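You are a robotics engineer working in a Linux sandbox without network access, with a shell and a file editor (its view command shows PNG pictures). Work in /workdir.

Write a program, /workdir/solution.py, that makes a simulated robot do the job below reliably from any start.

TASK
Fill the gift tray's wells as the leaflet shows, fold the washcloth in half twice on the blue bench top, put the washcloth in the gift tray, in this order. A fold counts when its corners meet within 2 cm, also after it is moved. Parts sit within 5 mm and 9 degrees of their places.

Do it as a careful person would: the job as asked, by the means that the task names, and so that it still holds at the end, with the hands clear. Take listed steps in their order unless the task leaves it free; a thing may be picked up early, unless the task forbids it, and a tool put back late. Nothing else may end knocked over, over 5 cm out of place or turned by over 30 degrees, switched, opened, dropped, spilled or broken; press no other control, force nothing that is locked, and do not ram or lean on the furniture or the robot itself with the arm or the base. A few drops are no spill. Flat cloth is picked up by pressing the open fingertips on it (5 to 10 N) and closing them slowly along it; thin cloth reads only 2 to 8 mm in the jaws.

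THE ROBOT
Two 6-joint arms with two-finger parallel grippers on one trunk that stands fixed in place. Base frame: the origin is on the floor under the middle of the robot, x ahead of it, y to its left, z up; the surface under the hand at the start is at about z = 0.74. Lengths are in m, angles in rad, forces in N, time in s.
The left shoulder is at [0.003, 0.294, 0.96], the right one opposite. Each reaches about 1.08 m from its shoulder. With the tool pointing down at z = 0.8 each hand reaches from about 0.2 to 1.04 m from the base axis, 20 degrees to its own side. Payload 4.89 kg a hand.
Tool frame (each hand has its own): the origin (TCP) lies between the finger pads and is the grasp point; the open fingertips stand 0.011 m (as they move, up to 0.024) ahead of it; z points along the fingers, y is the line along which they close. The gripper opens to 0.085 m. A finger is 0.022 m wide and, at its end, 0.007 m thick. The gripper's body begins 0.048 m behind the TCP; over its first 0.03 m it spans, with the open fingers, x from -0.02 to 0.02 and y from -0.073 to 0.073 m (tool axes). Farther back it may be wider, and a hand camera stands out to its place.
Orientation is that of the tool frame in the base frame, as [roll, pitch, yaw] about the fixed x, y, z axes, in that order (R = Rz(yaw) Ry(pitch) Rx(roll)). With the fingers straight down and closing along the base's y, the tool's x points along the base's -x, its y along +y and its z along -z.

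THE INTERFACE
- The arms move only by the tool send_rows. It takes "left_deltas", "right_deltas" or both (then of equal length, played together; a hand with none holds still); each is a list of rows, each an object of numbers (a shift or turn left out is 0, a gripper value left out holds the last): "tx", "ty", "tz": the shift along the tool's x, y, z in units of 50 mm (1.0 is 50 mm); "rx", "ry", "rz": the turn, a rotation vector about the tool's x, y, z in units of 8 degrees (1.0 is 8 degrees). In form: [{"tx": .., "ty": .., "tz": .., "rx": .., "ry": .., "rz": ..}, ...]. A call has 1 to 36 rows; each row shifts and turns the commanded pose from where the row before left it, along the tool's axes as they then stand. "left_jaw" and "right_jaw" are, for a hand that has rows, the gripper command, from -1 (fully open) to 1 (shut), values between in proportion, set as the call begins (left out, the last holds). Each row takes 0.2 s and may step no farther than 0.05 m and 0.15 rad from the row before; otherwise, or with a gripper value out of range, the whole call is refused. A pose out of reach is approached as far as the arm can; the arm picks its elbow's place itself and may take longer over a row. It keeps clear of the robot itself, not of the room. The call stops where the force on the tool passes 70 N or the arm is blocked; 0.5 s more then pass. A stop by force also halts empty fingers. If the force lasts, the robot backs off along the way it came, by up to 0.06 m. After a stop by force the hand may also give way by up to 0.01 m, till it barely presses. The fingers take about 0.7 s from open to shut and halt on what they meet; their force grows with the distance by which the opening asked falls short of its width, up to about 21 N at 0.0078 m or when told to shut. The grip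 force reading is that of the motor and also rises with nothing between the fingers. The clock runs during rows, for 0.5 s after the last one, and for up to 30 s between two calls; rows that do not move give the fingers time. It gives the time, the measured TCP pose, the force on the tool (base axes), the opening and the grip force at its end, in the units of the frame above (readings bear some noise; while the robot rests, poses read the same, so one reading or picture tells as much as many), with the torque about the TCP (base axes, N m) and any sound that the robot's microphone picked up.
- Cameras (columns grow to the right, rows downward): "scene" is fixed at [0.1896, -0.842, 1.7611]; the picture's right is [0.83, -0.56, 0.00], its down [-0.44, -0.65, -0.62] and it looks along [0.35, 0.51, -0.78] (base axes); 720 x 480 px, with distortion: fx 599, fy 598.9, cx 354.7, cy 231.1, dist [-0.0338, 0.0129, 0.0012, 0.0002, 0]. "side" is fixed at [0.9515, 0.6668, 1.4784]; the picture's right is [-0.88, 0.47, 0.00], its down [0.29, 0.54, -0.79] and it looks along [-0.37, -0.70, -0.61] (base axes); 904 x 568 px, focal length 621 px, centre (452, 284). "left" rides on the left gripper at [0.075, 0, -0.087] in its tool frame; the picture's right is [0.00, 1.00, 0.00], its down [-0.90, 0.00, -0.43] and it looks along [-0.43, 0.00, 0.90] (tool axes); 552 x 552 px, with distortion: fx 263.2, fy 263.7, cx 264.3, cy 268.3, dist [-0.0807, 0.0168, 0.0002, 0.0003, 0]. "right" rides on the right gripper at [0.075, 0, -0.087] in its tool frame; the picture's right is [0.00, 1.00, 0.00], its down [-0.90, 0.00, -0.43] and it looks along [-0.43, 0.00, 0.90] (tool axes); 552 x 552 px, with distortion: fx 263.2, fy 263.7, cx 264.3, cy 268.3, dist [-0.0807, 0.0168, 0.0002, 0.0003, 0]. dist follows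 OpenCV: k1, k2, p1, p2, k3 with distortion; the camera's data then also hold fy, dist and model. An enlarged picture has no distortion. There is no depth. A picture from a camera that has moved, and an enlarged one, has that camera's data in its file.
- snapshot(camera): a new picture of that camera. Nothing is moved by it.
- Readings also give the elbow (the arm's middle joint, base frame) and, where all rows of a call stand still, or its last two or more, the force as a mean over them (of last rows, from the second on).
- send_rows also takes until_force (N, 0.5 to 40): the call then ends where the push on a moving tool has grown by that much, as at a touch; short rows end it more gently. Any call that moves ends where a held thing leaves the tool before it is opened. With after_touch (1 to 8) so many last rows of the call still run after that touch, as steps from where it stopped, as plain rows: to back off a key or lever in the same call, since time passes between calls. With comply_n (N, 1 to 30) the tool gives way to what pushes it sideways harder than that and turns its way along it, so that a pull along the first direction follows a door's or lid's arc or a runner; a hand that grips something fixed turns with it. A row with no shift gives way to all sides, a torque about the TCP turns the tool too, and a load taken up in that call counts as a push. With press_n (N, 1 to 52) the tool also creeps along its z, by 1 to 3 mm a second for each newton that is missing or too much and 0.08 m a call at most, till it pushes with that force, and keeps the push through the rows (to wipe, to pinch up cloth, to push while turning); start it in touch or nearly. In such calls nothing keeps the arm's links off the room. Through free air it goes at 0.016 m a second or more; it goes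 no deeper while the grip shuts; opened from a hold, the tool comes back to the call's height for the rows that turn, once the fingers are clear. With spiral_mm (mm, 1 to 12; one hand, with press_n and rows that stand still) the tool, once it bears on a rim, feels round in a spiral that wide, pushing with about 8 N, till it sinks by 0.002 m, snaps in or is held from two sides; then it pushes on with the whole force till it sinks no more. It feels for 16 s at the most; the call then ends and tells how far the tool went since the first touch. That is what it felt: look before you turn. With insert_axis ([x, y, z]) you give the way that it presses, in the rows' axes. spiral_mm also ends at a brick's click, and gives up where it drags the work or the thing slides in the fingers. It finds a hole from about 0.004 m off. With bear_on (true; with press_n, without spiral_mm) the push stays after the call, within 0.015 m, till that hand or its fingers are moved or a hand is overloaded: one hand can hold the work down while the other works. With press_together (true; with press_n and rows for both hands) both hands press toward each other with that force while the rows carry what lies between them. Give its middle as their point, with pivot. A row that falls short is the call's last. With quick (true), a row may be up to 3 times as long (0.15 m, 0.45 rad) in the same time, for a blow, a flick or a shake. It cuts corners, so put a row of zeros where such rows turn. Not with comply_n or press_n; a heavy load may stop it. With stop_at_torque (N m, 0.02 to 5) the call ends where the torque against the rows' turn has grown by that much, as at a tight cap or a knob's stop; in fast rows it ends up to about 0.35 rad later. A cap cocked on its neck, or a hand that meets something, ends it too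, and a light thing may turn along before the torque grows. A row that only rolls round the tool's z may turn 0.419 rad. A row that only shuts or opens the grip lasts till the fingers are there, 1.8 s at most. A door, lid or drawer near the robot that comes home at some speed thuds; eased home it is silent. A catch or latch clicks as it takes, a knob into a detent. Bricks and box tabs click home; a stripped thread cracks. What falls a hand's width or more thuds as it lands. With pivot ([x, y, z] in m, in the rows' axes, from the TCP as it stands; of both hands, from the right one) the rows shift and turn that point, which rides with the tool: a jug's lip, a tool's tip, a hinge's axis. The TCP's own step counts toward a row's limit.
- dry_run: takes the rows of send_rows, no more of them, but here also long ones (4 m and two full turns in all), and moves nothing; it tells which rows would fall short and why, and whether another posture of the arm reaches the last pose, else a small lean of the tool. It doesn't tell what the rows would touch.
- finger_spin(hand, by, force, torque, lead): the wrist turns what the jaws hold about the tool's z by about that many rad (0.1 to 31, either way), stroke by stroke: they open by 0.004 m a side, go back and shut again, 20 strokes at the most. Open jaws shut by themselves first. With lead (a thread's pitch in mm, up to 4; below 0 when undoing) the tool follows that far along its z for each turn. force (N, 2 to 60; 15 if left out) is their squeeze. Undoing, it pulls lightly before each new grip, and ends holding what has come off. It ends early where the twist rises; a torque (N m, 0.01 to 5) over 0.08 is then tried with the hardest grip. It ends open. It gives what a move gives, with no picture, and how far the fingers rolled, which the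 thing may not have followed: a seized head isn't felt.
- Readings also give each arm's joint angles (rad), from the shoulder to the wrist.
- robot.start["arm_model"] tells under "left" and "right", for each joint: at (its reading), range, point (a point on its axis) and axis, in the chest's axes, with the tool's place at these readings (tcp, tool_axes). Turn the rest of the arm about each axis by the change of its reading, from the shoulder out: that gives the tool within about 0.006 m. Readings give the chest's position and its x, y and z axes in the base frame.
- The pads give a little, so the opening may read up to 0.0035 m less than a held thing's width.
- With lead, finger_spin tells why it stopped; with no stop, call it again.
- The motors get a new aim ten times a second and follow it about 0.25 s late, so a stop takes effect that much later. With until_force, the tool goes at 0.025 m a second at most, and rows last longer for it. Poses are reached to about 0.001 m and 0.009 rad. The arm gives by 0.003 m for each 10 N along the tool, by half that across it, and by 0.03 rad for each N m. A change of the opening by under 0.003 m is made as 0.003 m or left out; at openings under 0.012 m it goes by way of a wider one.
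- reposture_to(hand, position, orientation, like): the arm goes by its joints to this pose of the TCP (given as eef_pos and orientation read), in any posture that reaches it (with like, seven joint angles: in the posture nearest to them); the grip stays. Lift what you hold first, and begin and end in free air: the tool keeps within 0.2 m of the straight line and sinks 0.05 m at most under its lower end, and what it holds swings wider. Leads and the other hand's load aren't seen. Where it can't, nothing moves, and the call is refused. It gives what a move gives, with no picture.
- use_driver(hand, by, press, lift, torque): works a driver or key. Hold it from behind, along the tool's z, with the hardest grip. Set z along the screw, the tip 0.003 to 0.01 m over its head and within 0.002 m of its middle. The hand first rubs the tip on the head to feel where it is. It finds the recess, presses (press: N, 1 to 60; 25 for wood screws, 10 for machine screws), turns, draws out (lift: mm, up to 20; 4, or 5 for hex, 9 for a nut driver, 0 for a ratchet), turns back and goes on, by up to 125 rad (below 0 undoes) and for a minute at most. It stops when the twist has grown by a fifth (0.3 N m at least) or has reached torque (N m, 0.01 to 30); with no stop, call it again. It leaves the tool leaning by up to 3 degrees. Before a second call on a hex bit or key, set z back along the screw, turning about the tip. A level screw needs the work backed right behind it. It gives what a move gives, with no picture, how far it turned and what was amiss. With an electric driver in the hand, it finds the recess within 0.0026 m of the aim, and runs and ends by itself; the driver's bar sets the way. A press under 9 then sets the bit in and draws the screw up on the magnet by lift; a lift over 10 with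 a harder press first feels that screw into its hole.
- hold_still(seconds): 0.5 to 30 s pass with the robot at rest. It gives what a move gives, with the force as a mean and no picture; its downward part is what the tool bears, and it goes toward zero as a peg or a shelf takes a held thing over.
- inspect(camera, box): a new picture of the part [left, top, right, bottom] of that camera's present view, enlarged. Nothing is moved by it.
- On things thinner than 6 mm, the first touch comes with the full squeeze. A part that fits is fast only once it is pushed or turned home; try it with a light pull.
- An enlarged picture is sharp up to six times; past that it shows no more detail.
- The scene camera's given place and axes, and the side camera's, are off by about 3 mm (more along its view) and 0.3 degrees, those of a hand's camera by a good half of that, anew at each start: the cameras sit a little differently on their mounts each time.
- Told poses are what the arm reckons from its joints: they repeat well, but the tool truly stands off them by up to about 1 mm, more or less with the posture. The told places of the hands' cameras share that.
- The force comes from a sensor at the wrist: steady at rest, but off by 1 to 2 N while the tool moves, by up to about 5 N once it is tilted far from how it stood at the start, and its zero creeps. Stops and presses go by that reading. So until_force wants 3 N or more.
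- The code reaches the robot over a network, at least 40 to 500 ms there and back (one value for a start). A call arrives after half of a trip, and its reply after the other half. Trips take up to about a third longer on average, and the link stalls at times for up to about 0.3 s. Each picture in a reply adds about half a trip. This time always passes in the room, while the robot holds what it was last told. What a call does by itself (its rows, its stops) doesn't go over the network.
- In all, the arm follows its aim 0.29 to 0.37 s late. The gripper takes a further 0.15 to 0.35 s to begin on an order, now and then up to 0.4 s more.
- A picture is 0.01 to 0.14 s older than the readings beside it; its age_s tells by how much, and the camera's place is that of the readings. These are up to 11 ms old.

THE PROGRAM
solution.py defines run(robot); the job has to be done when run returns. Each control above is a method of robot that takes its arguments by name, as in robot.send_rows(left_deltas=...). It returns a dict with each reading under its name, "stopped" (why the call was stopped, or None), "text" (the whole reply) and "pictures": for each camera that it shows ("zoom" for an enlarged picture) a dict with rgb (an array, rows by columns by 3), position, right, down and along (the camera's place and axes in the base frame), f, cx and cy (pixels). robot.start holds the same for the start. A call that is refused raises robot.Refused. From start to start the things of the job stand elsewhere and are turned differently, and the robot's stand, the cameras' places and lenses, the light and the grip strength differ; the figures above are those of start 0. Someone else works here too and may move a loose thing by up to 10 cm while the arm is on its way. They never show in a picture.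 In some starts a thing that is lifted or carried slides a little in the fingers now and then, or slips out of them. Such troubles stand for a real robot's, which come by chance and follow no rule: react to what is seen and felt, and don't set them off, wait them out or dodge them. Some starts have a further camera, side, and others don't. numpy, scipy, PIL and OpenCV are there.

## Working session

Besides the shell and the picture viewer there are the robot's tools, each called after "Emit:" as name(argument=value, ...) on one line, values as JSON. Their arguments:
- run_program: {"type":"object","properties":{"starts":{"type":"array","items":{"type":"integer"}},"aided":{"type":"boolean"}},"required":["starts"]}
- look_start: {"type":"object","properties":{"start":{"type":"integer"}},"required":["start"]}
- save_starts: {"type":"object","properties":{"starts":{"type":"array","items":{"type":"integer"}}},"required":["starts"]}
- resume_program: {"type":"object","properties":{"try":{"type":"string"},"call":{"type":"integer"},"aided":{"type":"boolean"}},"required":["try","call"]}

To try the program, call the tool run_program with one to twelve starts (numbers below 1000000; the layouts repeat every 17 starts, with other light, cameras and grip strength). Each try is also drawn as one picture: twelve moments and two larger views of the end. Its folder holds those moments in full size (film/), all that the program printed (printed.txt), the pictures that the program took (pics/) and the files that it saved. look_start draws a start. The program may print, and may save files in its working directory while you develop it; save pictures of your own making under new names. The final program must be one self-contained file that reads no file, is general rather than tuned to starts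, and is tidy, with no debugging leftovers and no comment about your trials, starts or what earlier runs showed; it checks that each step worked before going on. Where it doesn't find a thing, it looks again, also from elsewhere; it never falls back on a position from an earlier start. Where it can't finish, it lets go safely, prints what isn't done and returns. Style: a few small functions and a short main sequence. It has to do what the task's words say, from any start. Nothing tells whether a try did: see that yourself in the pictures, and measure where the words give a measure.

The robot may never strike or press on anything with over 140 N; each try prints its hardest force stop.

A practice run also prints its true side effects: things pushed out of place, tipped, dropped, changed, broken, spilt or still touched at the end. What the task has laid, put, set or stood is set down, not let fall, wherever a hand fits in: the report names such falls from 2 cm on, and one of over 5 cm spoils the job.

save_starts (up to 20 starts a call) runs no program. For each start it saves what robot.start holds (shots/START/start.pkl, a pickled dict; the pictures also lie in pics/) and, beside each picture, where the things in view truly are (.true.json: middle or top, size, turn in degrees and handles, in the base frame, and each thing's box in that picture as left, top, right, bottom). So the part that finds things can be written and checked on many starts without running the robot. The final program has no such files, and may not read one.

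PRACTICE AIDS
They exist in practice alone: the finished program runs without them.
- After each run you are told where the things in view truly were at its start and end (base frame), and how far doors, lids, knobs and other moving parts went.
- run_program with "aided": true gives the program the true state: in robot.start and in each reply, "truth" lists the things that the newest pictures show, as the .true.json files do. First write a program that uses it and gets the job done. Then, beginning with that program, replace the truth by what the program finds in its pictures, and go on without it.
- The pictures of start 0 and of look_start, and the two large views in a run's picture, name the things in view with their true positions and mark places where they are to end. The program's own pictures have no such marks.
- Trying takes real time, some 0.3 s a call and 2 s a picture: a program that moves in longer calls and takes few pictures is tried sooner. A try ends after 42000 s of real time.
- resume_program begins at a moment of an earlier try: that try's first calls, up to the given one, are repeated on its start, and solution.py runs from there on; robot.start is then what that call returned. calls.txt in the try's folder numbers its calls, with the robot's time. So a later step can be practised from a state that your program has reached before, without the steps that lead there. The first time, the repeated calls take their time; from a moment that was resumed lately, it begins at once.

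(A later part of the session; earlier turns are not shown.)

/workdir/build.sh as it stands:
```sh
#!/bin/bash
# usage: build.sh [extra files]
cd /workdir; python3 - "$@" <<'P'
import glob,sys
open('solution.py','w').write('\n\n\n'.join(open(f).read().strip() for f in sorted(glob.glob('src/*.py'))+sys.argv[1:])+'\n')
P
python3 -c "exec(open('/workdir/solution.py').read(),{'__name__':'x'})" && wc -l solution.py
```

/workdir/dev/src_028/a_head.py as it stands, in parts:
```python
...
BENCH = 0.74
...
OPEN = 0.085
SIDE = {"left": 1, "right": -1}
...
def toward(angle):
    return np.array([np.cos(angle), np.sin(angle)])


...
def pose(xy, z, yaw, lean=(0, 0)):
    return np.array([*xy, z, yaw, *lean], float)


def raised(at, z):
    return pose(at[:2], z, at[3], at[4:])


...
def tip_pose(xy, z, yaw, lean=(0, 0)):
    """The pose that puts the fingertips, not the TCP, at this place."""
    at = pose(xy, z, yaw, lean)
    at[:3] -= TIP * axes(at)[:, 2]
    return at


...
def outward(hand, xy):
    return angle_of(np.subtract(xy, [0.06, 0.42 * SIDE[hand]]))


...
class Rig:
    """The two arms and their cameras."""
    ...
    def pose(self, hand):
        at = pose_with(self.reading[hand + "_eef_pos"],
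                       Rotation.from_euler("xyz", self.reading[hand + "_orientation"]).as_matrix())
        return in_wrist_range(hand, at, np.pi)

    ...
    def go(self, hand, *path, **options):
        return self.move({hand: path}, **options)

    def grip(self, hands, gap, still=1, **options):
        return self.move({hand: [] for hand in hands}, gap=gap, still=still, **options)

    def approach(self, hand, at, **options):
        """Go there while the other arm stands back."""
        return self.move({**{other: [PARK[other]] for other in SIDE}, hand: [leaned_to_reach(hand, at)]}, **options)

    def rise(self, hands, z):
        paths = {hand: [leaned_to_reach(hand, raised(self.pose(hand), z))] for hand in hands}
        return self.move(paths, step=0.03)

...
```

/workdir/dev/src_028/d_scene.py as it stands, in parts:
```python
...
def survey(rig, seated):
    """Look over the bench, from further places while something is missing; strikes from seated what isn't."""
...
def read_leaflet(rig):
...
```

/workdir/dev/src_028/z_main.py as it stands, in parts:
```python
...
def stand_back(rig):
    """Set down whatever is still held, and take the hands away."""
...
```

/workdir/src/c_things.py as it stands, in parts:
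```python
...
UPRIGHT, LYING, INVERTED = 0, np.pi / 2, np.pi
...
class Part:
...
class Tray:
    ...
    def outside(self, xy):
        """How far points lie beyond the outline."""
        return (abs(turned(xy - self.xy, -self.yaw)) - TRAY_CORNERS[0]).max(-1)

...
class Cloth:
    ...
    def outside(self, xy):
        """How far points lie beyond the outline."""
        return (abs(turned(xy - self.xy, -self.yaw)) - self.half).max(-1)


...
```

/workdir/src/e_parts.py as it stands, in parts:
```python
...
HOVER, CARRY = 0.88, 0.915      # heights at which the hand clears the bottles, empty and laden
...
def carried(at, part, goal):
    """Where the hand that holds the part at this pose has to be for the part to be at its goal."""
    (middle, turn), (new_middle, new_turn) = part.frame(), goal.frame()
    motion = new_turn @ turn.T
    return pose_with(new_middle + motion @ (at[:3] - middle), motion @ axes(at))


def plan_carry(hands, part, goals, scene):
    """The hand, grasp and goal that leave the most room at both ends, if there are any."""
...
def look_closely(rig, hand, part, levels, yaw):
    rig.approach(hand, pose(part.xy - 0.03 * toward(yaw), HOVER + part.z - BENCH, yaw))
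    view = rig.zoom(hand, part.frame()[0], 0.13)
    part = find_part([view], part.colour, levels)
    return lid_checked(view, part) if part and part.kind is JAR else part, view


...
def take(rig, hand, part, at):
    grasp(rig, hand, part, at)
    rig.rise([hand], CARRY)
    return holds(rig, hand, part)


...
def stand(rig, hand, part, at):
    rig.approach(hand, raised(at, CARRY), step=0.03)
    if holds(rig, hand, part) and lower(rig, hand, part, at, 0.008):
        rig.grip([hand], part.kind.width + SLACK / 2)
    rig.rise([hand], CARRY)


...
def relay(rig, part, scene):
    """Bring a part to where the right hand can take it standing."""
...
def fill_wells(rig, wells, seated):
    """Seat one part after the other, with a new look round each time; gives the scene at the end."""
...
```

Emit:
resume_program(try="028_start3013", call=240, aided=true)

```text
start 3013: the program crashed; ended at 470 s after 2 calls; force stops 0; side effects: none; picture: runs/030_start3013/film.png
truly, at the start (base frame, m): gift tray middle [0.746, -0.436, 0.756], turned -83.0 degrees; shampoo miniature middle [0.529, 0.299, 0.784], turned -137.0 degrees; cologne miniature middle [0.714, 0.324, 0.784], turned 45.0 degrees; lotion miniature middle [0.57, 0.429, 0.784], turned -84.0 degrees; bath salt jar middle [0.608, 0.308, 0.766], turned -20.0 degrees; face cream jar middle [0.708, 0.516, 0.766], turned -34.0 degrees; body scrub jar middle [0.58, 0.492, 0.766], turned -85.0 degrees; washcloth middle [0.697, 0.028, 0.743], its own corners [[0.564, 0.17, 0.743], [0.554, -0.105, 0.743], [0.831, -0.116, 0.743], [0.843, 0.161, 0.744]], 100% lying open; blue bench top top [0.83, 0.05, 0.74], turned 90.0 degrees; gift tray top [0.684, -0.443, 0.745], turned -83.0 degrees
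truly, at the end (base frame, m): gift tray middle [0.747, -0.436, 0.756], turned -84.0 degrees; shampoo miniature middle [0.862, -0.362, 0.789], turned -80.0 degrees; cologne miniature middle [0.87, -0.422, 0.789], turned -84.0 degrees; lotion miniature middle [0.875, -0.481, 0.789], turned -83.0 degrees; bath salt jar middle [0.803, -0.37, 0.771], turned -80.0 degrees; face cream jar middle [0.701, -0.17, 0.766], turned 64.0 degrees; body scrub jar middle [0.58, 0.492, 0.766], turned -85.0 degrees; washcloth middle [0.697, 0.028, 0.743], its own corners [[0.564, 0.17, 0.743], [0.554, -0.105, 0.743], [0.831, -0.116, 0.743], [0.843, 0.161, 0.744]], 100% lying open; blue bench top top [0.83, 0.05, 0.74], turned 90.0 degrees; gift tray top [0.685, -0.443, 0.745], turned -84.0 degrees; leaflet middle [1.012, 0.084, 0.873], turned -100.0 degrees
Traceback (most recent call last):
  File "solution.py", line 1152, in run
    try: _run(_Proxy(robot))
         ~~~~^^^^^^^^^^^^^^^
  File "solution.py", line 1083, in run
    wells = read_leaflet(rig); seated=dict(wells)
  File "solution.py", line 573, in read_leaflet
    wells = read_top_view(rig.zoom("right", np.array([x + ahead, y + 0.03, 0.83]), 0.32))
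                          ~~~~~~~~^^^^^^^^^^^^^^^^^^^^^^^^^^^^^^^^^^^^^^^^^^^^^^^^^^^^^^
  File "solution.py", line 180, in zoom
    (view, then), now = self.last_look[hand], self.pose(hand)
                        ~~~~~~~~~~~~~~^^^^^^
KeyError: 'right'
```

Emit:
resume_program(try="028_start3012", call=229, aided=true)

```text
start 3012: the program crashed; ended at 512 s after 2 calls; force stops 0; side effects: none; picture: runs/031_start3012/film.png
truly, at the start (base frame, m): gift tray middle [0.762, -0.425, 0.756], turned 42.0 degrees; shampoo miniature middle [0.946, 0.25, 0.784], turned 91.0 degrees; cologne miniature middle [0.695, 0.367, 0.784], turned -143.0 degrees; lotion miniature middle [0.68, 0.201, 0.784], turned 59.0 degrees; bath salt jar middle [0.616, 0.421, 0.766], turned 10.0 degrees; face cream jar middle [0.741, 0.29, 0.766], turned -21.0 degrees; body scrub jar middle [0.883, 0.452, 0.766], turned 89.0 degrees; washcloth middle [0.746, 0.0, 0.743], its own corners [[0.593, 0.12, 0.743], [0.626, -0.153, 0.743], [0.901, -0.121, 0.743], [0.869, 0.155, 0.744]], 100% lying open; blue bench top top [0.88, 0.0, 0.74], turned 90.0 degrees; gift tray top [0.804, -0.471, 0.745], turned 42.0 degrees
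truly, at the end (base frame, m): gift tray middle [0.759, -0.425, 0.756], turned 41.0 degrees; shampoo miniature middle [0.635, -0.371, 0.789], turned 43.0 degrees; cologne miniature middle [0.68, -0.332, 0.789], turned 42.0 degrees; lotion miniature middle [0.726, -0.292, 0.789], turned 39.0 degrees; bath salt jar middle [0.672, -0.416, 0.771], turned 42.0 degrees; face cream jar middle [0.718, -0.378, 0.771], turned 41.0 degrees; body scrub jar middle [0.941, 0.463, 0.759], turned 100.0 degrees; washcloth middle [0.746, 0.0, 0.743], its own corners [[0.593, 0.12, 0.743], [0.626, -0.153, 0.743], [0.901, -0.121, 0.743], [0.869, 0.155, 0.744]], 100% lying open; blue bench top top [0.88, 0.0, 0.74], turned 90.0 degrees; gift tray top [0.799, -0.472, 0.745], turned 41.0 degrees
Traceback (most recent call last):
  File "solution.py", line 1152, in run
    try: _run(_Proxy(robot))
         ~~~~^^^^^^^^^^^^^^^
  File "solution.py", line 1083, in run
    wells = read_leaflet(rig); seated=dict(wells)
  File "solution.py", line 573, in read_leaflet
    wells = read_top_view(rig.zoom("right", np.array([x + ahead, y + 0.03, 0.83]), 0.32))
                          ~~~~~~~~^^^^^^^^^^^^^^^^^^^^^^^^^^^^^^^^^^^^^^^^^^^^^^^^^^^^^^
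  File "solution.py", line 180, in zoom
    (view, then), now = self.last_look[hand], self.pose(hand)
                        ~~~~~~~~~~~~~~^^^^^^
KeyError: 'right'
```

```bash
cd /workdir; for r in runs/03[01]_*; do echo == $r; grep '^>' $r/log.txt | grep -v plan_carry | cut -c1-170; grep -i "trouble\|Error" $r/log.txt; done
```

```text
== runs/030_start3013
KeyError: 'right'
== runs/031_start3012
KeyError: 'right'
```

```bash
cd /workdir && cat > dev/resfill.py <<'EOF'
def run(robot):
    rig = Rig(robot)
    rig.rise(SIDE,1.1)
    survey(rig,{})
    wells = read_leaflet(rig); seated=dict(wells)
    try: fill_wells(rig, wells, seated)
    except Trouble as t: print('TROUBLE',t)
    stand_back(rig)
EOF
cat > dev/resroll.py <<'EOF'
def run(robot):
    rig = Rig(robot)
    rig.rise(SIDE,1.1)
    survey(rig,{})
    wells = read_leaflet(rig); seated=dict(wells)
    sc=survey(rig,seated); relay(rig,sc.parts['red'],sc)
    sc=survey(rig,seated); p=sc.parts['red']
    p,_=look_closely(rig,'right',p,sc.levels,outward('right',p.xy))
    t=sc.tray
    goals=[Part('red',t.at((0.095+0.019+0.028,0.05)),BENCH,t.yaw+a,LYING) for a in (np.pi/2,-np.pi/2)]
    h,at,g=plan_carry(['right'],p,goals,sc)
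    if take(rig,h,p,at): stand(rig,h,p,carried(at,p,g))
    for _ in range(2):
        p,_=look_closely(rig,'right',g,sc.levels,outward('right',g.xy))
        print('WALL GAP',t.outside(p.xy)-0.019)
        at=tip_pose(p.xy,BENCH+0.041,t.yaw)
        rig.approach('right',raised(at,HOVER),gap=0); rig.go('right',at,until_force=6); rig.grip(['right'],None,still=4,press_n=4)
        rig.go('right',pose(at[:2]-min(0.028,2*max(t.outside(p.xy)-0.021,0))*toward(t.yaw),rig.pose('right')[2],at[3]),step=0.003,press_n=4); rig.rise(['right'],CARRY); rig.grip(['right'],OPEN)
    try: fill_wells(rig, wells, seated)
    except Trouble as t: print('TROUBLE',t)
    stand_back(rig)
EOF
./build.sh dev/resfill.py dev/hook.py
```

```text
1154 solution.py
```

Emit:
resume_program(try="028_start3013", call=240, aided=true)

```text
start 3013: the program ran to its end; ended at 731 s after 129 calls; force stops 0; side effects: none; picture: runs/032_start3013/film.png
truly, at the start (base frame, m): gift tray middle [0.746, -0.436, 0.756], turned -83.0 degrees; shampoo miniature middle [0.529, 0.299, 0.784], turned -137.0 degrees; cologne miniature middle [0.714, 0.324, 0.784], turned 45.0 degrees; lotion miniature middle [0.57, 0.429, 0.784], turned -84.0 degrees; bath salt jar middle [0.608, 0.308, 0.766], turned -20.0 degrees; face cream jar middle [0.708, 0.516, 0.766], turned -34.0 degrees; body scrub jar middle [0.58, 0.492, 0.766], turned -85.0 degrees; washcloth middle [0.697, 0.028, 0.743], its own corners [[0.564, 0.17, 0.743], [0.554, -0.105, 0.743], [0.831, -0.116, 0.743], [0.843, 0.161, 0.744]], 100% lying open; blue bench top top [0.83, 0.05, 0.74], turned 90.0 degrees; gift tray top [0.684, -0.443, 0.745], turned -83.0 degrees
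truly, at the end (base frame, m): gift tray middle [0.748, -0.432, 0.756], turned -85.0 degrees; shampoo miniature middle [0.865, -0.361, 0.789], turned -81.0 degrees; cologne miniature middle [0.87, -0.422, 0.789], turned -86.0 degrees; lotion miniature middle [0.875, -0.481, 0.789], turned -85.0 degrees; bath salt jar middle [0.806, -0.368, 0.771], turned -82.0 degrees; face cream jar middle [0.811, -0.426, 0.771], turned -85.0 degrees; body scrub jar middle [0.814, -0.486, 0.771], turned -83.0 degrees; washcloth middle [0.697, 0.028, 0.743], its own corners [[0.564, 0.17, 0.743], [0.554, -0.105, 0.743], [0.831, -0.116, 0.743], [0.843, 0.161, 0.744]], 100% lying open; blue bench top top [0.83, 0.05, 0.74], turned 90.0 degrees; gift tray top [0.686, -0.437, 0.745], turned -85.0 degrees
```

```bash
cd /workdir && ./build.sh dev/resroll.py dev/hook.py
```

```text
1167 solution.py
```

Emit:
resume_program(try="028_start3012", call=229, aided=true)

```text
start 3012: the program ran to its end; ended at 857 s after 146 calls; force stops 0; side effects: none; picture: runs/033_start3012/film.png
truly, at the start (base frame, m): gift tray middle [0.762, -0.425, 0.756], turned 42.0 degrees; shampoo miniature middle [0.946, 0.25, 0.784], turned 91.0 degrees; cologne miniature middle [0.695, 0.367, 0.784], turned -143.0 degrees; lotion miniature middle [0.68, 0.201, 0.784], turned 59.0 degrees; bath salt jar middle [0.616, 0.421, 0.766], turned 10.0 degrees; face cream jar middle [0.741, 0.29, 0.766], turned -21.0 degrees; body scrub jar middle [0.883, 0.452, 0.766], turned 89.0 degrees; washcloth middle [0.746, 0.0, 0.743], its own corners [[0.593, 0.12, 0.743], [0.626, -0.153, 0.743], [0.901, -0.121, 0.743], [0.869, 0.155, 0.744]], 100% lying open; blue bench top top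 [0.88, 0.0, 0.74], turned 90.0 degrees; gift tray top [0.804, -0.471, 0.745], turned 42.0 degrees
truly, at the end (base frame, m): gift tray middle [0.759, -0.425, 0.756], turned 41.0 degrees; shampoo miniature middle [0.635, -0.371, 0.789], turned 43.0 degrees; cologne miniature middle [0.68, -0.332, 0.789], turned 42.0 degrees; lotion miniature middle [0.726, -0.292, 0.789], turned 39.0 degrees; bath salt jar middle [0.672, -0.416, 0.771], turned 42.0 degrees; face cream jar middle [0.718, -0.378, 0.771], turned 41.0 degrees; body scrub jar middle [0.764, -0.34, 0.771], turned 41.0 degrees; washcloth middle [0.746, 0.0, 0.743], its own corners [[0.593, 0.12, 0.743], [0.626, -0.153, 0.743], [0.901, -0.121, 0.743], [0.869, 0.155, 0.744]], 100% lying open; blue bench top top [0.88, 0.0, 0.74], turned 90.0 degrees; gift tray top [0.799, -0.472, 0.745], turned 41.0 degrees
```

```bash
cd /workdir; for r in runs/03[23]_*; do echo == $r; grep '^>\|WALL\|roll_clear' $r/log.txt | grep -v "plan_carry\|fit_wells\|> grasp" | cut -c1-170; grep -i "trouble\|Error" $r/log.txt; done
```

```text
== runs/032_start3013
> survey tray [747.6, -435.8] 276.2 parts {'pink': [862.0, -362.0, 0.745], 'blue': [872.0, -422.0, 0.745], 'yellow': [874.0, -481.0, 0.745], 'purple': [806.0, -369.0, 0.7
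> read_top_view [-1, 0, 1, -1, 0, 1]
> survey tray [747.9, -436.0] 276.1 parts {'green': [702.0, -169.0], 'red': [581.0, 490.0]}
> look_closely green [700.8, -169.6] z0.740 PITCH 3.14 yaw -2.77 err [-0.2, 0.4] tilt 180
> look_closely green [700.6, -169.3] z0.740 PITCH 3.14 yaw -2.77 err [-0.4, 0.7] tilt 180
> take True left green [0.692, -0.173, 0.783, 0.369, 0.699, 0.271]
> insert False green pos [-272.3, -79.8] z 0.732 yaw -6 tilt 90
> survey tray [747.4, -435.8] 276.2 parts {'green': [701.0, -166.0, 'LY0.0'], 'red': [581.0, 490.0]}
> look_closely green [703.1, -166.1] z0.740 PITCH 1.57 yaw -0.01 err [2.1, 0.9] tilt 90
> take False right green [0.719, -0.166, 0.769, -0.007, -0.75, 0.005]
> survey tray [747.9, -436.1] 276.2 parts {'green': [706.0, -144.0, 'LY-3.1'], 'red': [581.0, 490.0]}
> look_closely green [706.6, -143.8] z0.740 PITCH 1.57 yaw 0.05 err [2.6, 1.2] tilt 90
> take True right green [0.722, -0.143, 0.769, 0.051, -0.749, -0.038]
> survey tray [747.2, -436.1] 276.2 parts {'green': [704.0, -167.0], 'red': [581.0, 490.0]}
> look_closely green [703.8, -167.1] z0.740  err [-0.2, 0.9] tilt 0
> read_label False rel -32 err 3.5
> look_closely green [703.4, -167.3] z0.740  err [-0.6, 0.7] tilt 0
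> read_label True rel -67 err -0.3
> take True right green [0.703, -0.167, 0.789, 0.524, 0.0, 0.0]
> look_closely green [811.1, -428.1] z0.745  err [2.1, -1.1] tilt 0
> read_label True rel 60 err -1.6
> straighten True
> insert True green pos [-1.5, 0.3] z 0.745 yaw 0 tilt 0
> survey tray [747.5, -435.3] 276.1 parts {'red': [581.0, 490.0]}
> look_closely red [576.7, 491.6] z0.740  err [-3.3, -0.4] tilt 0
> take True left red [0.577, 0.492, 0.789, 0.349, 0.0, 0.0]
> survey tray [747.8, -435.5] 276.2 parts {'red': [702.0, -171.0]}
> look_closely red [702.1, -170.9] z0.740  err [0.1, 0.1] tilt 0
> read_label True rel -74 err -0.5
> take False right red [0.702, -0.171, 0.789, 0.0, 0.0, 0.0]
> insert False red pos [-298.2, -86.4] z 0.736 yaw -77 tilt 25
> survey tray [747.8, -435.2] 276.1 parts {'red': [703.0, -181.0]}
> look_closely red [703.2, -180.6] z0.740  err [0.2, 0.4] tilt 0
> read_label True rel -90 err -1.3
> take True right red [0.703, -0.181, 0.789, 4.189, -0.0, -0.0]
> look_closely red [814.7, -486.0] z0.745  err [0.7, -0.0] tilt 0
> read_label True rel 63 err -1.5
> straighten True
> insert True red pos [0.2, -1.2] z 0.745 yaw 2 tilt 0
> survey tray [748.0, -431.8] 274.5 parts {}
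== runs/033_start3012
> survey tray [758.6, -426.9] 40.6 parts {'pink': [634.0, -373.0, 0.745], 'blue': [680.0, -333.0, 0.745], 'yellow': [724.0, -294.0, 0.745], 'purple': [671.0, -419.0, 0.74
> read_top_view [-1, 0, 1, -1, 0, 1]
> survey tray [758.3, -427.6] 40.5 parts {'red': [943.0, 461.0, 'LY-3.0']}
> look_closely red [941.2, 463.1] z0.740 PITCH 1.57 yaw 0.17 err [0.2, 0.1] tilt 90
> take True left red [0.941, 0.463, 0.767, 0.174, 0.0, 0.0]
> survey tray [759.0, -427.7] 40.3 parts {'red': [701.0, 180.0, 'LY3.1']}
> look_closely red [697.8, 180.7] z0.740 PITCH 1.57 yaw -0.01 err [-1.2, -0.3] tilt 90
> take True right red [0.698, 0.181, 0.767, -0.006, 0.0, 0.0]
> look_closely red [835.8, -298.7] z0.740 PITCH 1.57 yaw 5.43 err [-0.2, 0.3] tilt 90
WALL GAP 0.028088462932393133
> look_closely red [824.8, -308.1] z0.740 PITCH 1.57 yaw 5.42 err [-0.2, -0.1] tilt 90
WALL GAP 0.013602440500659941
> survey tray [758.1, -427.2] 40.5 parts {'red': [817.0, -316.0, 'LY5.4']}
> look_closely red [817.1, -317.0] z0.740 PITCH 1.57 yaw 5.45 err [1.1, -1.0] tilt 90
  62 656 fill_wells/relay/roll_clear 5 l [0.5199, 0.5602, 1.1497] g0.0 F[-1, -1, 0] r [0.8169, -0.3175, 0.8804] g0.0 F[-1, 0, 1] 
  63 660 fill_wells/relay/roll_clear 2 r [0.8171, -0.3167, 0.8037] g0.0 F[0, 0, 0] 
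  64 662 fill_wells/relay/roll_clear 4 r [0.8179, -0.3163, 0.8014] g0.0 F[-1, 0, 4] 
  65 665 fill_wells/relay/roll_clear 9 r [0.8378, -0.2985, 0.8009] g0.0 F[0, -1, 4] 
  66 668 fill_wells/relay/roll_clear 4 r [0.8378, -0.2984, 0.9116] g0.0 F[0, 0, 0] 
> survey tray [758.9, -427.3] 40.4 parts {'red': [821.0, -312.0, 'LY5.4']}
> look_closely red [823.5, -311.0] z0.740 PITCH 1.57 yaw 5.42 err [0.5, -1.0] tilt 90
  72 689 fill_wells/relay/roll_clear 5 l [0.5201, 0.5594, 1.1498] g0.0 F[0, 0, 0] r [0.8235, -0.3115, 0.8803] g0.0 F[0, 0, -1] 
  73 693 fill_wells/relay/roll_clear 2 r [0.8234, -0.3107, 0.8035] g0.0 F[0, 0, 0] 
  74 695 fill_wells/relay/roll_clear 4 r [0.8233, -0.3104, 0.8008] g0.0 F[-1, -1, 6] 
  75 698 fill_wells/relay/roll_clear 10 r [0.8459, -0.2933, 0.8014] g0.0 F[0, -1, 5] 
  76 700 fill_wells/relay/roll_clear 4 r [0.8454, -0.2918, 0.9124] g0.0 F[0, -1, -1] 
> survey tray [759.3, -427.5] 40.3 parts {'red': [843.0, -297.0, 'LY2.3']}
> look_closely red [843.5, -293.5] z0.740 PITCH 1.57 yaw 5.43 err [0.5, 0.5] tilt 90
> take True right red [0.843, -0.293, 0.767, 5.426, 0.0, 0.0]
> survey tray [758.9, -427.4] 40.4 parts {'red': [702.0, 180.0, 'LY6.3']}
> look_closely red [701.3, 180.5] z0.740 PITCH 1.57 yaw 6.26 err [0.3, 0.5] tilt 90
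> take True left red [0.717, 0.18, 0.769, 6.264, -0.75, 0.014]
> survey tray [759.0, -427.4] 40.4 parts {'red': [702.0, 180.0]}
> look_closely red [699.3, 179.1] z0.740  err [-0.7, -0.9] tilt 0
> read_label True rel 107 err 4.0
> take True right red [0.699, 0.179, 0.789, 0.349, 0.0, 0.0]
> look_closely red [764.3, -340.2] z0.745  err [-0.7, -0.2] tilt 0
> read_label True rel 57 err -0.4
> look_closely red [764.1, -340.8] z0.745  err [0.1, -0.8] tilt 0
> read_label True rel 64 err -0.0
> straighten True
> insert True red pos [0.2, -1.3] z 0.745 yaw 0 tilt 0
> survey tray [759.0, -427.0] 40.5 parts {}
```

```bash
cd /workdir && ./build.sh && awk 'length>120{print FILENAME": "FNR}' solution.py; grep -n "print(\|open(" solution.py; ls runs | tail -3
cat > dev/judge.py <<'EOF'
# usage: paste "truly, at the end" lines on stdin
import sys,re,ast,numpy as np
for line in sys.stdin:
    if 'own corners' not in line: continue
    C=np.array(ast.literal_eval(re.search(r'own corners (\[\[.*?\]\])',line).group(1)))
    print(round(1e3*np.linalg.norm((C[:,None]-C)[...,:2],axis=2).max(),1))
EOF
```

```text
1077 solution.py
1076:        print(f"Stopped: {trouble}. Not done: {', '.join(to_do)}.")
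031_start3012
032_start3013
033_start3012
```

Emit:
run_program(starts=[3021,3022,3023,3024,3025,3026,3027,3028,3029,3030,3031,3032])

```text
start 3021: the program ran to its end; ended at 597 s after 305 calls; force stops 0; side effects: none; picture: runs/034_start3021/film.png
truly, at the start (base frame, m): gift tray middle [0.675, -0.471, 0.756], turned 136.0 degrees; shampoo miniature middle [0.815, 0.19, 0.784], turned -142.0 degrees; cologne miniature middle [0.798, 0.383, 0.784], turned -73.0 degrees; lotion miniature middle [0.641, 0.342, 0.784], turned -166.0 degrees; bath salt jar middle [0.608, 0.147, 0.766], turned -112.0 degrees; face cream jar middle [0.538, 0.314, 0.766], turned 57.0 degrees; body scrub jar middle [0.781, 0.255, 0.766], turned 7.0 degrees; washcloth middle [0.704, -0.021, 0.743], its own corners [[0.539, 0.082, 0.743], [0.6, -0.186, 0.743], [0.871, -0.125, 0.743], [0.811, 0.146, 0.744]], 100% lying open; blue bench top top [0.78, -0.1, 0.74], turned 90.0 degrees; gift tray top [0.718, -0.426, 0.745], turned 136.0 degrees
truly, at the end (base frame, m): gift tray middle [0.675, -0.471, 0.756], turned 136.0 degrees; shampoo miniature middle [0.635, -0.6, 0.789], turned 136.0 degrees; cologne miniature middle [0.591, -0.56, 0.789], turned 137.0 degrees; lotion miniature middle [0.547, -0.519, 0.789], turned 136.0 degrees; bath salt jar middle [0.676, -0.558, 0.771], turned 136.0 degrees; face cream jar middle [0.631, -0.516, 0.771], turned 136.0 degrees; body scrub jar middle [0.589, -0.476, 0.771], turned 137.0 degrees; washcloth middle [0.711, -0.425, 0.757], its own corners [[0.708, -0.51, 0.77], [0.717, -0.517, 0.748], [0.716, -0.518, 0.756], [0.717, -0.521, 0.763]], 27% lying open; blue bench top top [0.78, -0.1, 0.74],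 turned 90.0 degrees; gift tray top [0.718, -0.426, 0.745], turned 136.0 degrees

start 3022: the program ran to its end; ended at 536 s after 283 calls; force stops 0; side effects: none; picture: runs/034_start3022/film.png
truly, at the start (base frame, m): gift tray middle [0.752, -0.518, 0.756], turned -168.0 degrees; shampoo miniature middle [0.747, 0.211, 0.784], turned -40.0 degrees; cologne miniature middle [0.855, 0.144, 0.784], turned 28.0 degrees; lotion miniature middle [0.675, 0.137, 0.784], turned 100.0 degrees; bath salt jar middle [0.574, 0.087, 0.766], turned -29.0 degrees; face cream jar middle [0.629, 0.209, 0.766], turned 112.0 degrees; body scrub jar middle [0.543, 0.257, 0.766], turned -51.0 degrees; washcloth middle [0.66, -0.12, 0.743], its own corners [[0.496, -0.015, 0.743], [0.554, -0.284, 0.743], [0.826, -0.227, 0.743], [0.769, 0.045, 0.744]], 100% lying open; blue bench top top [0.78, -0.15, 0.74], turned 90.0 degrees; gift tray top [0.739, -0.457, 0.745], turned -168.0 degrees
truly, at the end (base frame, m): gift tray middle [0.752, -0.518, 0.756], turned -168.0 degrees; shampoo miniature middle [0.837, -0.625, 0.789], turned -169.0 degrees; cologne miniature middle [0.777, -0.637, 0.789], turned -168.0 degrees; lotion miniature middle [0.719, -0.649, 0.789], turned -168.0 degrees; bath salt jar middle [0.823, -0.566, 0.771], turned -170.0 degrees; face cream jar middle [0.765, -0.577, 0.771], turned -169.0 degrees; body scrub jar middle [0.707, -0.591, 0.771], turned -169.0 degrees; washcloth middle [0.742, -0.454, 0.757], its own corners [[0.671, -0.405, 0.77], [0.661, -0.41, 0.748], [0.661, -0.406, 0.756], [0.657, -0.405, 0.762]], 26% lying open; blue bench top top [0.78, -0.15, 0.74], turned 90.0 degrees; gift tray top [0.739, -0.457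, 0.745], turned -168.0 degrees

start 3023: the program ran to its end; ended at 768 s after 364 calls; force stops 0; side effects: none; picture: runs/034_start3023/film.png
truly, at the start (base frame, m): gift tray middle [0.76, -0.404, 0.756], turned 143.0 degrees; shampoo miniature middle [0.617, 0.393, 0.784], turned 83.0 degrees; cologne miniature middle [0.852, 0.345, 0.784], turned -88.0 degrees; lotion miniature middle [0.958, 0.147, 0.784], turned -55.0 degrees; bath salt jar middle [0.785, 0.179, 0.766], turned 62.0 degrees; face cream jar middle [0.62, 0.162, 0.766], turned 1.0 degrees; body scrub jar middle [0.644, 0.26, 0.766], turned 108.0 degrees; washcloth middle [0.712, -0.013, 0.743], its own corners [[0.549, 0.093, 0.743], [0.606, -0.176, 0.743], [0.878, -0.12, 0.743], [0.821, 0.152, 0.744]], 100% lying open; blue bench top top [0.88, -0.05, 0.74], turned 90.0 degrees; gift tray top [0.798, -0.354, 0.745], turned 143.0 degrees
truly, at the end (base frame, m): gift tray middle [0.756, -0.405, 0.756], turned 140.0 degrees; shampoo miniature middle [0.725, -0.537, 0.789], turned 143.0 degrees; cologne miniature middle [0.678, -0.5, 0.789], turned 141.0 degrees; lotion miniature middle [0.631, -0.461, 0.789], turned 142.0 degrees; bath salt jar middle [0.762, -0.491, 0.771], turned 139.0 degrees; face cream jar middle [0.717, -0.453, 0.771], turned 141.0 degrees; body scrub jar middle [0.669, -0.415, 0.771], turned 142.0 degrees; washcloth middle [0.791, -0.359, 0.759], its own corners [[0.797, -0.443, 0.767], [0.805, -0.448, 0.748], [0.804, -0.448, 0.756], [0.807, -0.452, 0.762]], 25% lying open; blue bench top top [0.88, -0.05, 0.74], turned 90.0 degrees; gift tray top [0.795, -0.357, 0.745], turned 140.0 degrees

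start 3024: the program ran to its end; ended at 604 s after 314 calls; force stops 0; side effects: none; picture: runs/034_start3024/film.png
truly, at the start (base frame, m): gift tray middle [0.805, -0.43, 0.756], turned 172.0 degrees; shampoo miniature middle [0.689, 0.249, 0.784], turned -13.0 degrees; cologne miniature middle [0.76, 0.185, 0.784], turned -43.0 degrees; lotion miniature middle [0.72, 0.352, 0.784], turned -45.0 degrees; bath salt jar middle [0.59, 0.273, 0.766], turned -119.0 degrees; face cream jar middle [0.944, 0.354, 0.766], turned 53.0 degrees; body scrub jar middle [0.634, 0.34, 0.766], turned -2.0 degrees; washcloth middle [0.76, -0.02, 0.743], its own corners [[0.596, 0.085, 0.743], [0.654, -0.184, 0.743], [0.926, -0.127, 0.743], [0.869, 0.145, 0.744]], 100% lying open; blue bench top top [0.88, -0.05, 0.74], turned 90.0 degrees; gift tray top [0.814, -0.368, 0.745], turned 172.0 degrees
truly, at the end (base frame, m): gift tray middle [0.806, -0.43, 0.756], turned 172.0 degrees; shampoo miniature middle [0.849, -0.559, 0.789], turned 175.0 degrees; cologne miniature middle [0.788, -0.551, 0.789], turned 173.0 degrees; lotion miniature middle [0.729, -0.543, 0.789], turned 172.0 degrees; bath salt jar middle [0.858, -0.5, 0.771], turned 173.0 degrees; face cream jar middle [0.796, -0.492, 0.771], turned 171.0 degrees; body scrub jar middle [0.738, -0.483, 0.771], turned 173.0 degrees; washcloth middle [0.812, -0.375, 0.758], its own corners [[0.862, -0.437, 0.769], [0.871, -0.445, 0.748], [0.876, -0.444, 0.757], [0.875, -0.443, 0.763]], 25% lying open; blue bench top top [0.88, -0.05, 0.74], turned 90.0 degrees; gift tray top [0.814, -0.368, 0.745], turned 172.0 degrees

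start 3025: the program ran to its end; ended at 710 s after 337 calls; force stops 0; side effects: none; picture: runs/034_start3025/film.png
truly, at the start (base frame, m): gift tray middle [0.788, -0.347, 0.756], turned -49.0 degrees; shampoo miniature middle [0.78, 0.277, 0.784], turned 165.0 degrees; cologne miniature middle [0.588, 0.336, 0.784], turned -143.0 degrees; lotion miniature middle [0.608, 0.485, 0.784], turned 52.0 degrees; bath salt jar middle [0.699, 0.426, 0.766], turned 80.0 degrees; face cream jar middle [0.792, 0.413, 0.766], turned 43.0 degrees; body scrub jar middle [0.903, 0.329, 0.766], turned -131.0 degrees; washcloth middle [0.784, 0.036, 0.743], its own corners [[0.621, 0.142, 0.743], [0.678, -0.127, 0.743], [0.95, -0.071, 0.743], [0.893, 0.201, 0.744]], 100% lying open; blue bench top top [0.88, 0.05, 0.74], turned 90.0 degrees; gift tray top [0.741, -0.388, 0.745], turned -49.0 degrees
truly, at the end (base frame, m): gift tray middle [0.789, -0.341, 0.756], turned -50.0 degrees; shampoo miniature middle [0.845, -0.217, 0.789], turned -49.0 degrees; cologne miniature middle [0.884, -0.263, 0.789], turned -49.0 degrees; lotion miniature middle [0.921, -0.31, 0.789], turned -49.0 degrees; bath salt jar middle [0.8, -0.256, 0.771], turned -50.0 degrees; face cream jar middle [0.837, -0.3, 0.771], turned -49.0 degrees; body scrub jar middle [0.875, -0.347, 0.771], turned -48.0 degrees; washcloth middle [0.736, -0.38, 0.757], its own corners [[0.719, -0.462, 0.77], [0.73, -0.473, 0.748], [0.729, -0.472, 0.757], [0.73, -0.474, 0.763]], 26% lying open; blue bench top top [0.88, 0.05, 0.74], turned 90.0 degrees; gift tray top [0.741, -0.381, 0.745], turned -50.0 degrees

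start 3026: the program ran to its end; ended at 586 s after 265 calls; force stops 0; side effects: none; picture: runs/034_start3026/film.png
truly, at the start (base frame, m): gift tray middle [0.673, -0.572, 0.756], turned 25.0 degrees; shampoo miniature middle [0.632, 0.351, 0.784], turned -135.0 degrees; cologne miniature middle [0.771, 0.072, 0.756], turned -7.0 degrees; lotion miniature middle [0.497, 0.083, 0.784], turned -68.0 degrees; bath salt jar middle [0.648, 0.069, 0.766], turned 149.0 degrees; face cream jar middle [0.722, 0.238, 0.766], turned -10.0 degrees; body scrub jar middle [0.675, 0.134, 0.766], turned 168.0 degrees; washcloth middle [0.643, -0.131, 0.743], its own corners [[0.495, -0.004, 0.743], [0.516, -0.278, 0.743], [0.793, -0.258, 0.743], [0.772, 0.018, 0.744]], 100% lying open; blue bench top top [0.73, -0.15, 0.74], turned 90.0 degrees; gift tray top [0.699, -0.628, 0.745], turned 25.0 degrees
truly, at the end (base frame, m): gift tray middle [0.673, -0.572, 0.756], turned 25.0 degrees; shampoo miniature middle [0.569, -0.487, 0.789], turned 25.0 degrees; cologne miniature middle [0.623, -0.461, 0.789], turned 24.0 degrees; lotion miniature middle [0.678, -0.436, 0.789], turned 24.0 degrees; bath salt jar middle [0.594, -0.541, 0.771], turned 23.0 degrees; face cream jar middle [0.647, -0.515, 0.771], turned 25.0 degrees; body scrub jar middle [0.702, -0.491, 0.771], turned 22.0 degrees; washcloth middle [0.705, -0.62, 0.759], its own corners [[0.63, -0.584, 0.766], [0.616, -0.596, 0.748], [0.618, -0.592, 0.757], [0.616, -0.592, 0.763]], 26% lying open; blue bench top top [0.73, -0.15, 0.74], turned 90.0 degrees; gift tray top [0.7, -0.629, 0.745], turned 25.0 degrees

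start 3027: the program ran to its end; ended at 450 s after 255 calls; force stops 0; side effects: none; picture: runs/034_start3027/film.png
truly, at the start (base frame, m): gift tray middle [0.78, -0.505, 0.756], turned -100.0 degrees; shampoo miniature middle [0.709, 0.177, 0.784], turned 104.0 degrees; cologne miniature middle [0.691, 0.349, 0.784], turned -42.0 degrees; lotion miniature middle [0.584, 0.061, 0.784], turned -156.0 degrees; bath salt jar middle [0.656, 0.1, 0.766], turned -91.0 degrees; face cream jar middle [0.538, 0.153, 0.766], turned -90.0 degrees; body scrub jar middle [0.904, 0.225, 0.766], turned 43.0 degrees; washcloth middle [0.71, -0.12, 0.743], its own corners [[0.546, -0.015, 0.743], [0.604, -0.284, 0.743], [0.876, -0.227, 0.743], [0.819, 0.045, 0.744]], 100% lying open; blue bench top top [0.83, -0.15, 0.74], turned 90.0 degrees; gift tray top [0.719, -0.494, 0.745], turned -100.0 degrees
truly, at the end (base frame, m): gift tray middle [0.781, -0.504, 0.756], turned -100.0 degrees; shampoo miniature middle [0.913, -0.467, 0.789], turned -99.0 degrees; cologne miniature middle [0.902, -0.525, 0.789], turned -100.0 degrees; lotion miniature middle [0.891, -0.585, 0.789], turned -100.0 degrees; bath salt jar middle [0.853, -0.456, 0.771], turned -102.0 degrees; face cream jar middle [0.843, -0.515, 0.771], turned -101.0 degrees; body scrub jar middle [0.832, -0.575, 0.771], turned -100.0 degrees; washcloth middle [0.717, -0.49, 0.757], its own corners [[0.647, -0.538, 0.771], [0.644, -0.546, 0.748], [0.644, -0.548, 0.757], [0.641, -0.55, 0.763]], 26% lying open; blue bench top top [0.83, -0.15, 0.74], turned 90.0 degrees; gift tray top [0.72, -0.493, 0.745], turned -100.0 degrees

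start 3028: the program ran to its end; ended at 598 s after 298 calls; force stops 0; side effects: none; picture: runs/034_start3028/film.png
truly, at the start (base frame, m): gift tray middle [0.779, -0.476, 0.756], turned 66.0 degrees; shampoo miniature middle [0.955, 0.213, 0.784], turned 68.0 degrees; cologne miniature middle [0.854, 0.271, 0.784], turned -150.0 degrees; lotion miniature middle [0.699, 0.348, 0.784], turned -135.0 degrees; bath salt jar middle [0.549, 0.31, 0.766], turned 131.0 degrees; face cream jar middle [0.774, 0.167, 0.766], turned 0.0 degrees; body scrub jar middle [0.627, 0.412, 0.766], turned -1.0 degrees; washcloth middle [0.773, -0.045, 0.743], its own corners [[0.606, 0.055, 0.743], [0.673, -0.212, 0.743], [0.943, -0.145, 0.743], [0.876, 0.124, 0.744]], 100% lying open; blue bench top top [0.83, -0.05, 0.74], turned 90.0 degrees; gift tray top [0.836, -0.501, 0.745], turned 66.0 degrees
truly, at the end (base frame, m): gift tray middle [0.779, -0.476, 0.756], turned 66.0 degrees; shampoo miniature middle [0.643, -0.481, 0.789], turned 65.0 degrees; cologne miniature middle [0.668, -0.426, 0.789], turned 66.0 degrees; lotion miniature middle [0.692, -0.373, 0.789], turned 66.0 degrees; bath salt jar middle [0.697, -0.505, 0.771], turned 67.0 degrees; face cream jar middle [0.723, -0.45, 0.771], turned 66.0 degrees; body scrub jar middle [0.746, -0.394, 0.771], turned 66.0 degrees; washcloth middle [0.837, -0.488, 0.757], its own corners [[0.754, -0.521, 0.769], [0.752, -0.51, 0.748], [0.75, -0.514, 0.754], [0.748, -0.533, 0.758]], 27% lying open; blue bench top top [0.83, -0.05, 0.74], turned 90.0 degrees; gift tray top [0.836, -0.501, 0.745], turned 66.0 degrees

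start 3029: the program ran to its end; ended at 638 s after 347 calls; force stops 0; side effects: none; picture: runs/034_start3029/film.png
truly, at the start (base frame, m): gift tray middle [0.762, -0.425, 0.756], turned 42.0 degrees; shampoo miniature middle [0.946, 0.25, 0.784], turned 91.0 degrees; cologne miniature middle [0.695, 0.367, 0.784], turned -143.0 degrees; lotion miniature middle [0.68, 0.201, 0.784], turned 59.0 degrees; bath salt jar middle [0.616, 0.421, 0.766], turned 10.0 degrees; face cream jar middle [0.741, 0.29, 0.766], turned -21.0 degrees; body scrub jar middle [0.883, 0.452, 0.766], turned 89.0 degrees; washcloth middle [0.746, 0.0, 0.743], its own corners [[0.593, 0.12, 0.743], [0.626, -0.153, 0.743], [0.901, -0.121, 0.743], [0.869, 0.155, 0.744]], 100% lying open; blue bench top top [0.88, 0.0, 0.74], turned 90.0 degrees; gift tray top [0.804, -0.471, 0.745], turned 42.0 degrees
truly, at the end (base frame, m): gift tray middle [0.763, -0.425, 0.756], turned 42.0 degrees; shampoo miniature middle [0.636, -0.374, 0.789], turned 42.0 degrees; cologne miniature middle [0.682, -0.334, 0.789], turned 43.0 degrees; lotion miniature middle [0.726, -0.294, 0.789], turned 38.0 degrees; bath salt jar middle [0.678, -0.42, 0.771], turned 43.0 degrees; face cream jar middle [0.721, -0.378, 0.771], turned 40.0 degrees; body scrub jar middle [0.766, -0.338, 0.771], turned 39.0 degrees; washcloth middle [0.813, -0.462, 0.763], its own corners [[0.733, -0.446, 0.764], [0.731, -0.456, 0.748], [0.729, -0.456, 0.753], [0.723, -0.456, 0.76]], 24% lying open; blue bench top top [0.88, 0.0, 0.74], turned 90.0 degrees; gift tray top [0.805, -0.471, 0.745], turned 42.0 degrees

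start 3030: the program ran to its end; ended at 565 s after 293 calls; force stops 0; side effects: none; picture: runs/034_start3030/film.png
truly, at the start (base frame, m): gift tray middle [0.746, -0.436, 0.756], turned -83.0 degrees; shampoo miniature middle [0.529, 0.299, 0.784], turned -137.0 degrees; cologne miniature middle [0.714, 0.324, 0.784], turned 45.0 degrees; lotion miniature middle [0.57, 0.429, 0.784], turned -84.0 degrees; bath salt jar middle [0.608, 0.308, 0.766], turned -20.0 degrees; face cream jar middle [0.708, 0.516, 0.766], turned -34.0 degrees; body scrub jar middle [0.58, 0.492, 0.766], turned -85.0 degrees; washcloth middle [0.697, 0.028, 0.743], its own corners [[0.564, 0.17, 0.743], [0.554, -0.105, 0.743], [0.831, -0.116, 0.743], [0.843, 0.161, 0.744]], 100% lying open; blue bench top top [0.83, 0.05, 0.74], turned 90.0 degrees; gift tray top [0.684, -0.443, 0.745], turned -83.0 degrees; leaflet middle [1.012, 0.084, 0.873], turned -100.0 degrees
truly, at the end (base frame, m): gift tray middle [0.747, -0.435, 0.756], turned -83.0 degrees; shampoo miniature middle [0.862, -0.361, 0.789], turned -82.0 degrees; cologne miniature middle [0.869, -0.422, 0.789], turned -83.0 degrees; lotion miniature middle [0.874, -0.482, 0.789], turned -83.0 degrees; bath salt jar middle [0.801, -0.368, 0.771], turned -84.0 degrees; face cream jar middle [0.808, -0.428, 0.771], turned -83.0 degrees; body scrub jar middle [0.815, -0.488, 0.771], turned -84.0 degrees; washcloth middle [0.68, -0.436, 0.76], its own corners [[0.622, -0.494, 0.766], [0.626, -0.506, 0.748], [0.624, -0.505, 0.756], [0.622, -0.508, 0.762]], 24% lying open; blue bench top top [0.83, 0.05, 0.74], turned 90.0 degrees; gift tray top [0.685, -0.443, 0.745], turned -83.0 degrees

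start 3031: the program ran to its end; ended at 646 s after 315 calls; force stops 0; side effects: none; picture: runs/034_start3031/film.png
truly, at the start (base frame, m): gift tray middle [0.721, -0.317, 0.756], turned 160.0 degrees; shampoo miniature middle [0.721, 0.446, 0.784], turned -158.0 degrees; cologne miniature middle [0.555, 0.502, 0.784], turned 98.0 degrees; lotion miniature middle [0.519, 0.376, 0.784], turned 71.0 degrees; bath salt jar middle [0.761, 0.519, 0.766], turned 39.0 degrees; face cream jar middle [0.777, 0.374, 0.766], turned -28.0 degrees; body scrub jar middle [0.668, 0.298, 0.766], turned -84.0 degrees; washcloth middle [0.731, 0.076, 0.743], its own corners [[0.584, 0.203, 0.743], [0.603, -0.071, 0.743], [0.88, -0.053, 0.743], [0.862, 0.224, 0.744]], 100% lying open; blue bench top top [0.83, 0.05, 0.74], turned 90.0 degrees; gift tray top [0.742, -0.258, 0.745], turned 160.0 degrees
truly, at the end (base frame, m): gift tray middle [0.724, -0.309, 0.756], turned 158.0 degrees; shampoo miniature middle [0.734, -0.444, 0.789], turned 158.0 degrees; cologne miniature middle [0.679, -0.421, 0.789], turned 158.0 degrees; lotion miniature middle [0.623, -0.398, 0.789], turned 159.0 degrees; bath salt jar middle [0.756, -0.388, 0.771], turned 158.0 degrees; face cream jar middle [0.7, -0.366, 0.771], turned 158.0 degrees; body scrub jar middle [0.646, -0.344, 0.771], turned 157.0 degrees; washcloth middle [0.743, -0.254, 0.761], its own corners [[0.767, -0.33, 0.766], [0.781, -0.334, 0.748], [0.78, -0.336, 0.756], [0.782, -0.336, 0.762]], 23% lying open; blue bench top top [0.83, 0.05, 0.74], turned 90.0 degrees; gift tray top [0.748, -0.251, 0.745], turned 158.0 degrees

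start 3032: the program ran to its end; ended at 613 s after 309 calls; force stops 0; side effects: none; picture: runs/034_start3032/film.png
truly, at the start (base frame, m): gift tray middle [0.799, -0.458, 0.756], turned 30.0 degrees; shampoo miniature middle [0.809, 0.125, 0.784], turned -178.0 degrees; cologne miniature middle [0.814, 0.287, 0.784], turned 95.0 degrees; lotion miniature middle [0.911, 0.268, 0.784], turned -105.0 degrees; bath salt jar middle [0.822, 0.43, 0.766], turned -20.0 degrees; face cream jar middle [0.831, 0.227, 0.766], turned 171.0 degrees; body scrub jar middle [0.643, 0.106, 0.766], turned 123.0 degrees; washcloth middle [0.81, -0.07, 0.743], its own corners [[0.646, 0.035, 0.743], [0.704, -0.234, 0.743], [0.976, -0.177, 0.743], [0.919, 0.095, 0.744]], 100% lying open; blue bench top top [0.93, -0.1, 0.74], turned 90.0 degrees; gift tray top [0.831, -0.512, 0.745], turned 30.0 degrees
truly, at the end (base frame, m): gift tray middle [0.794, -0.459, 0.756], turned 30.0 degrees; shampoo miniature middle [0.68, -0.382, 0.789], turned 32.0 degrees; cologne miniature middle [0.734, -0.353, 0.789], turned 29.0 degrees; lotion miniature middle [0.785, -0.324, 0.789], turned 30.0 degrees; bath salt jar middle [0.711, -0.435, 0.771], turned 31.0 degrees; face cream jar middle [0.762, -0.407, 0.771], turned 31.0 degrees; body scrub jar middle [0.815, -0.377, 0.771], turned 33.0 degrees; washcloth middle [0.825, -0.521, 0.757], its own corners [[0.901, -0.548, 0.77], [0.916, -0.547, 0.748], [0.915, -0.547, 0.758], [0.914, -0.547, 0.764]], 26% lying open; blue bench top top [0.93, -0.1, 0.74], turned 90.0 degrees; gift tray top [0.825, -0.514, 0.745], turned 30.0 degrees
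```

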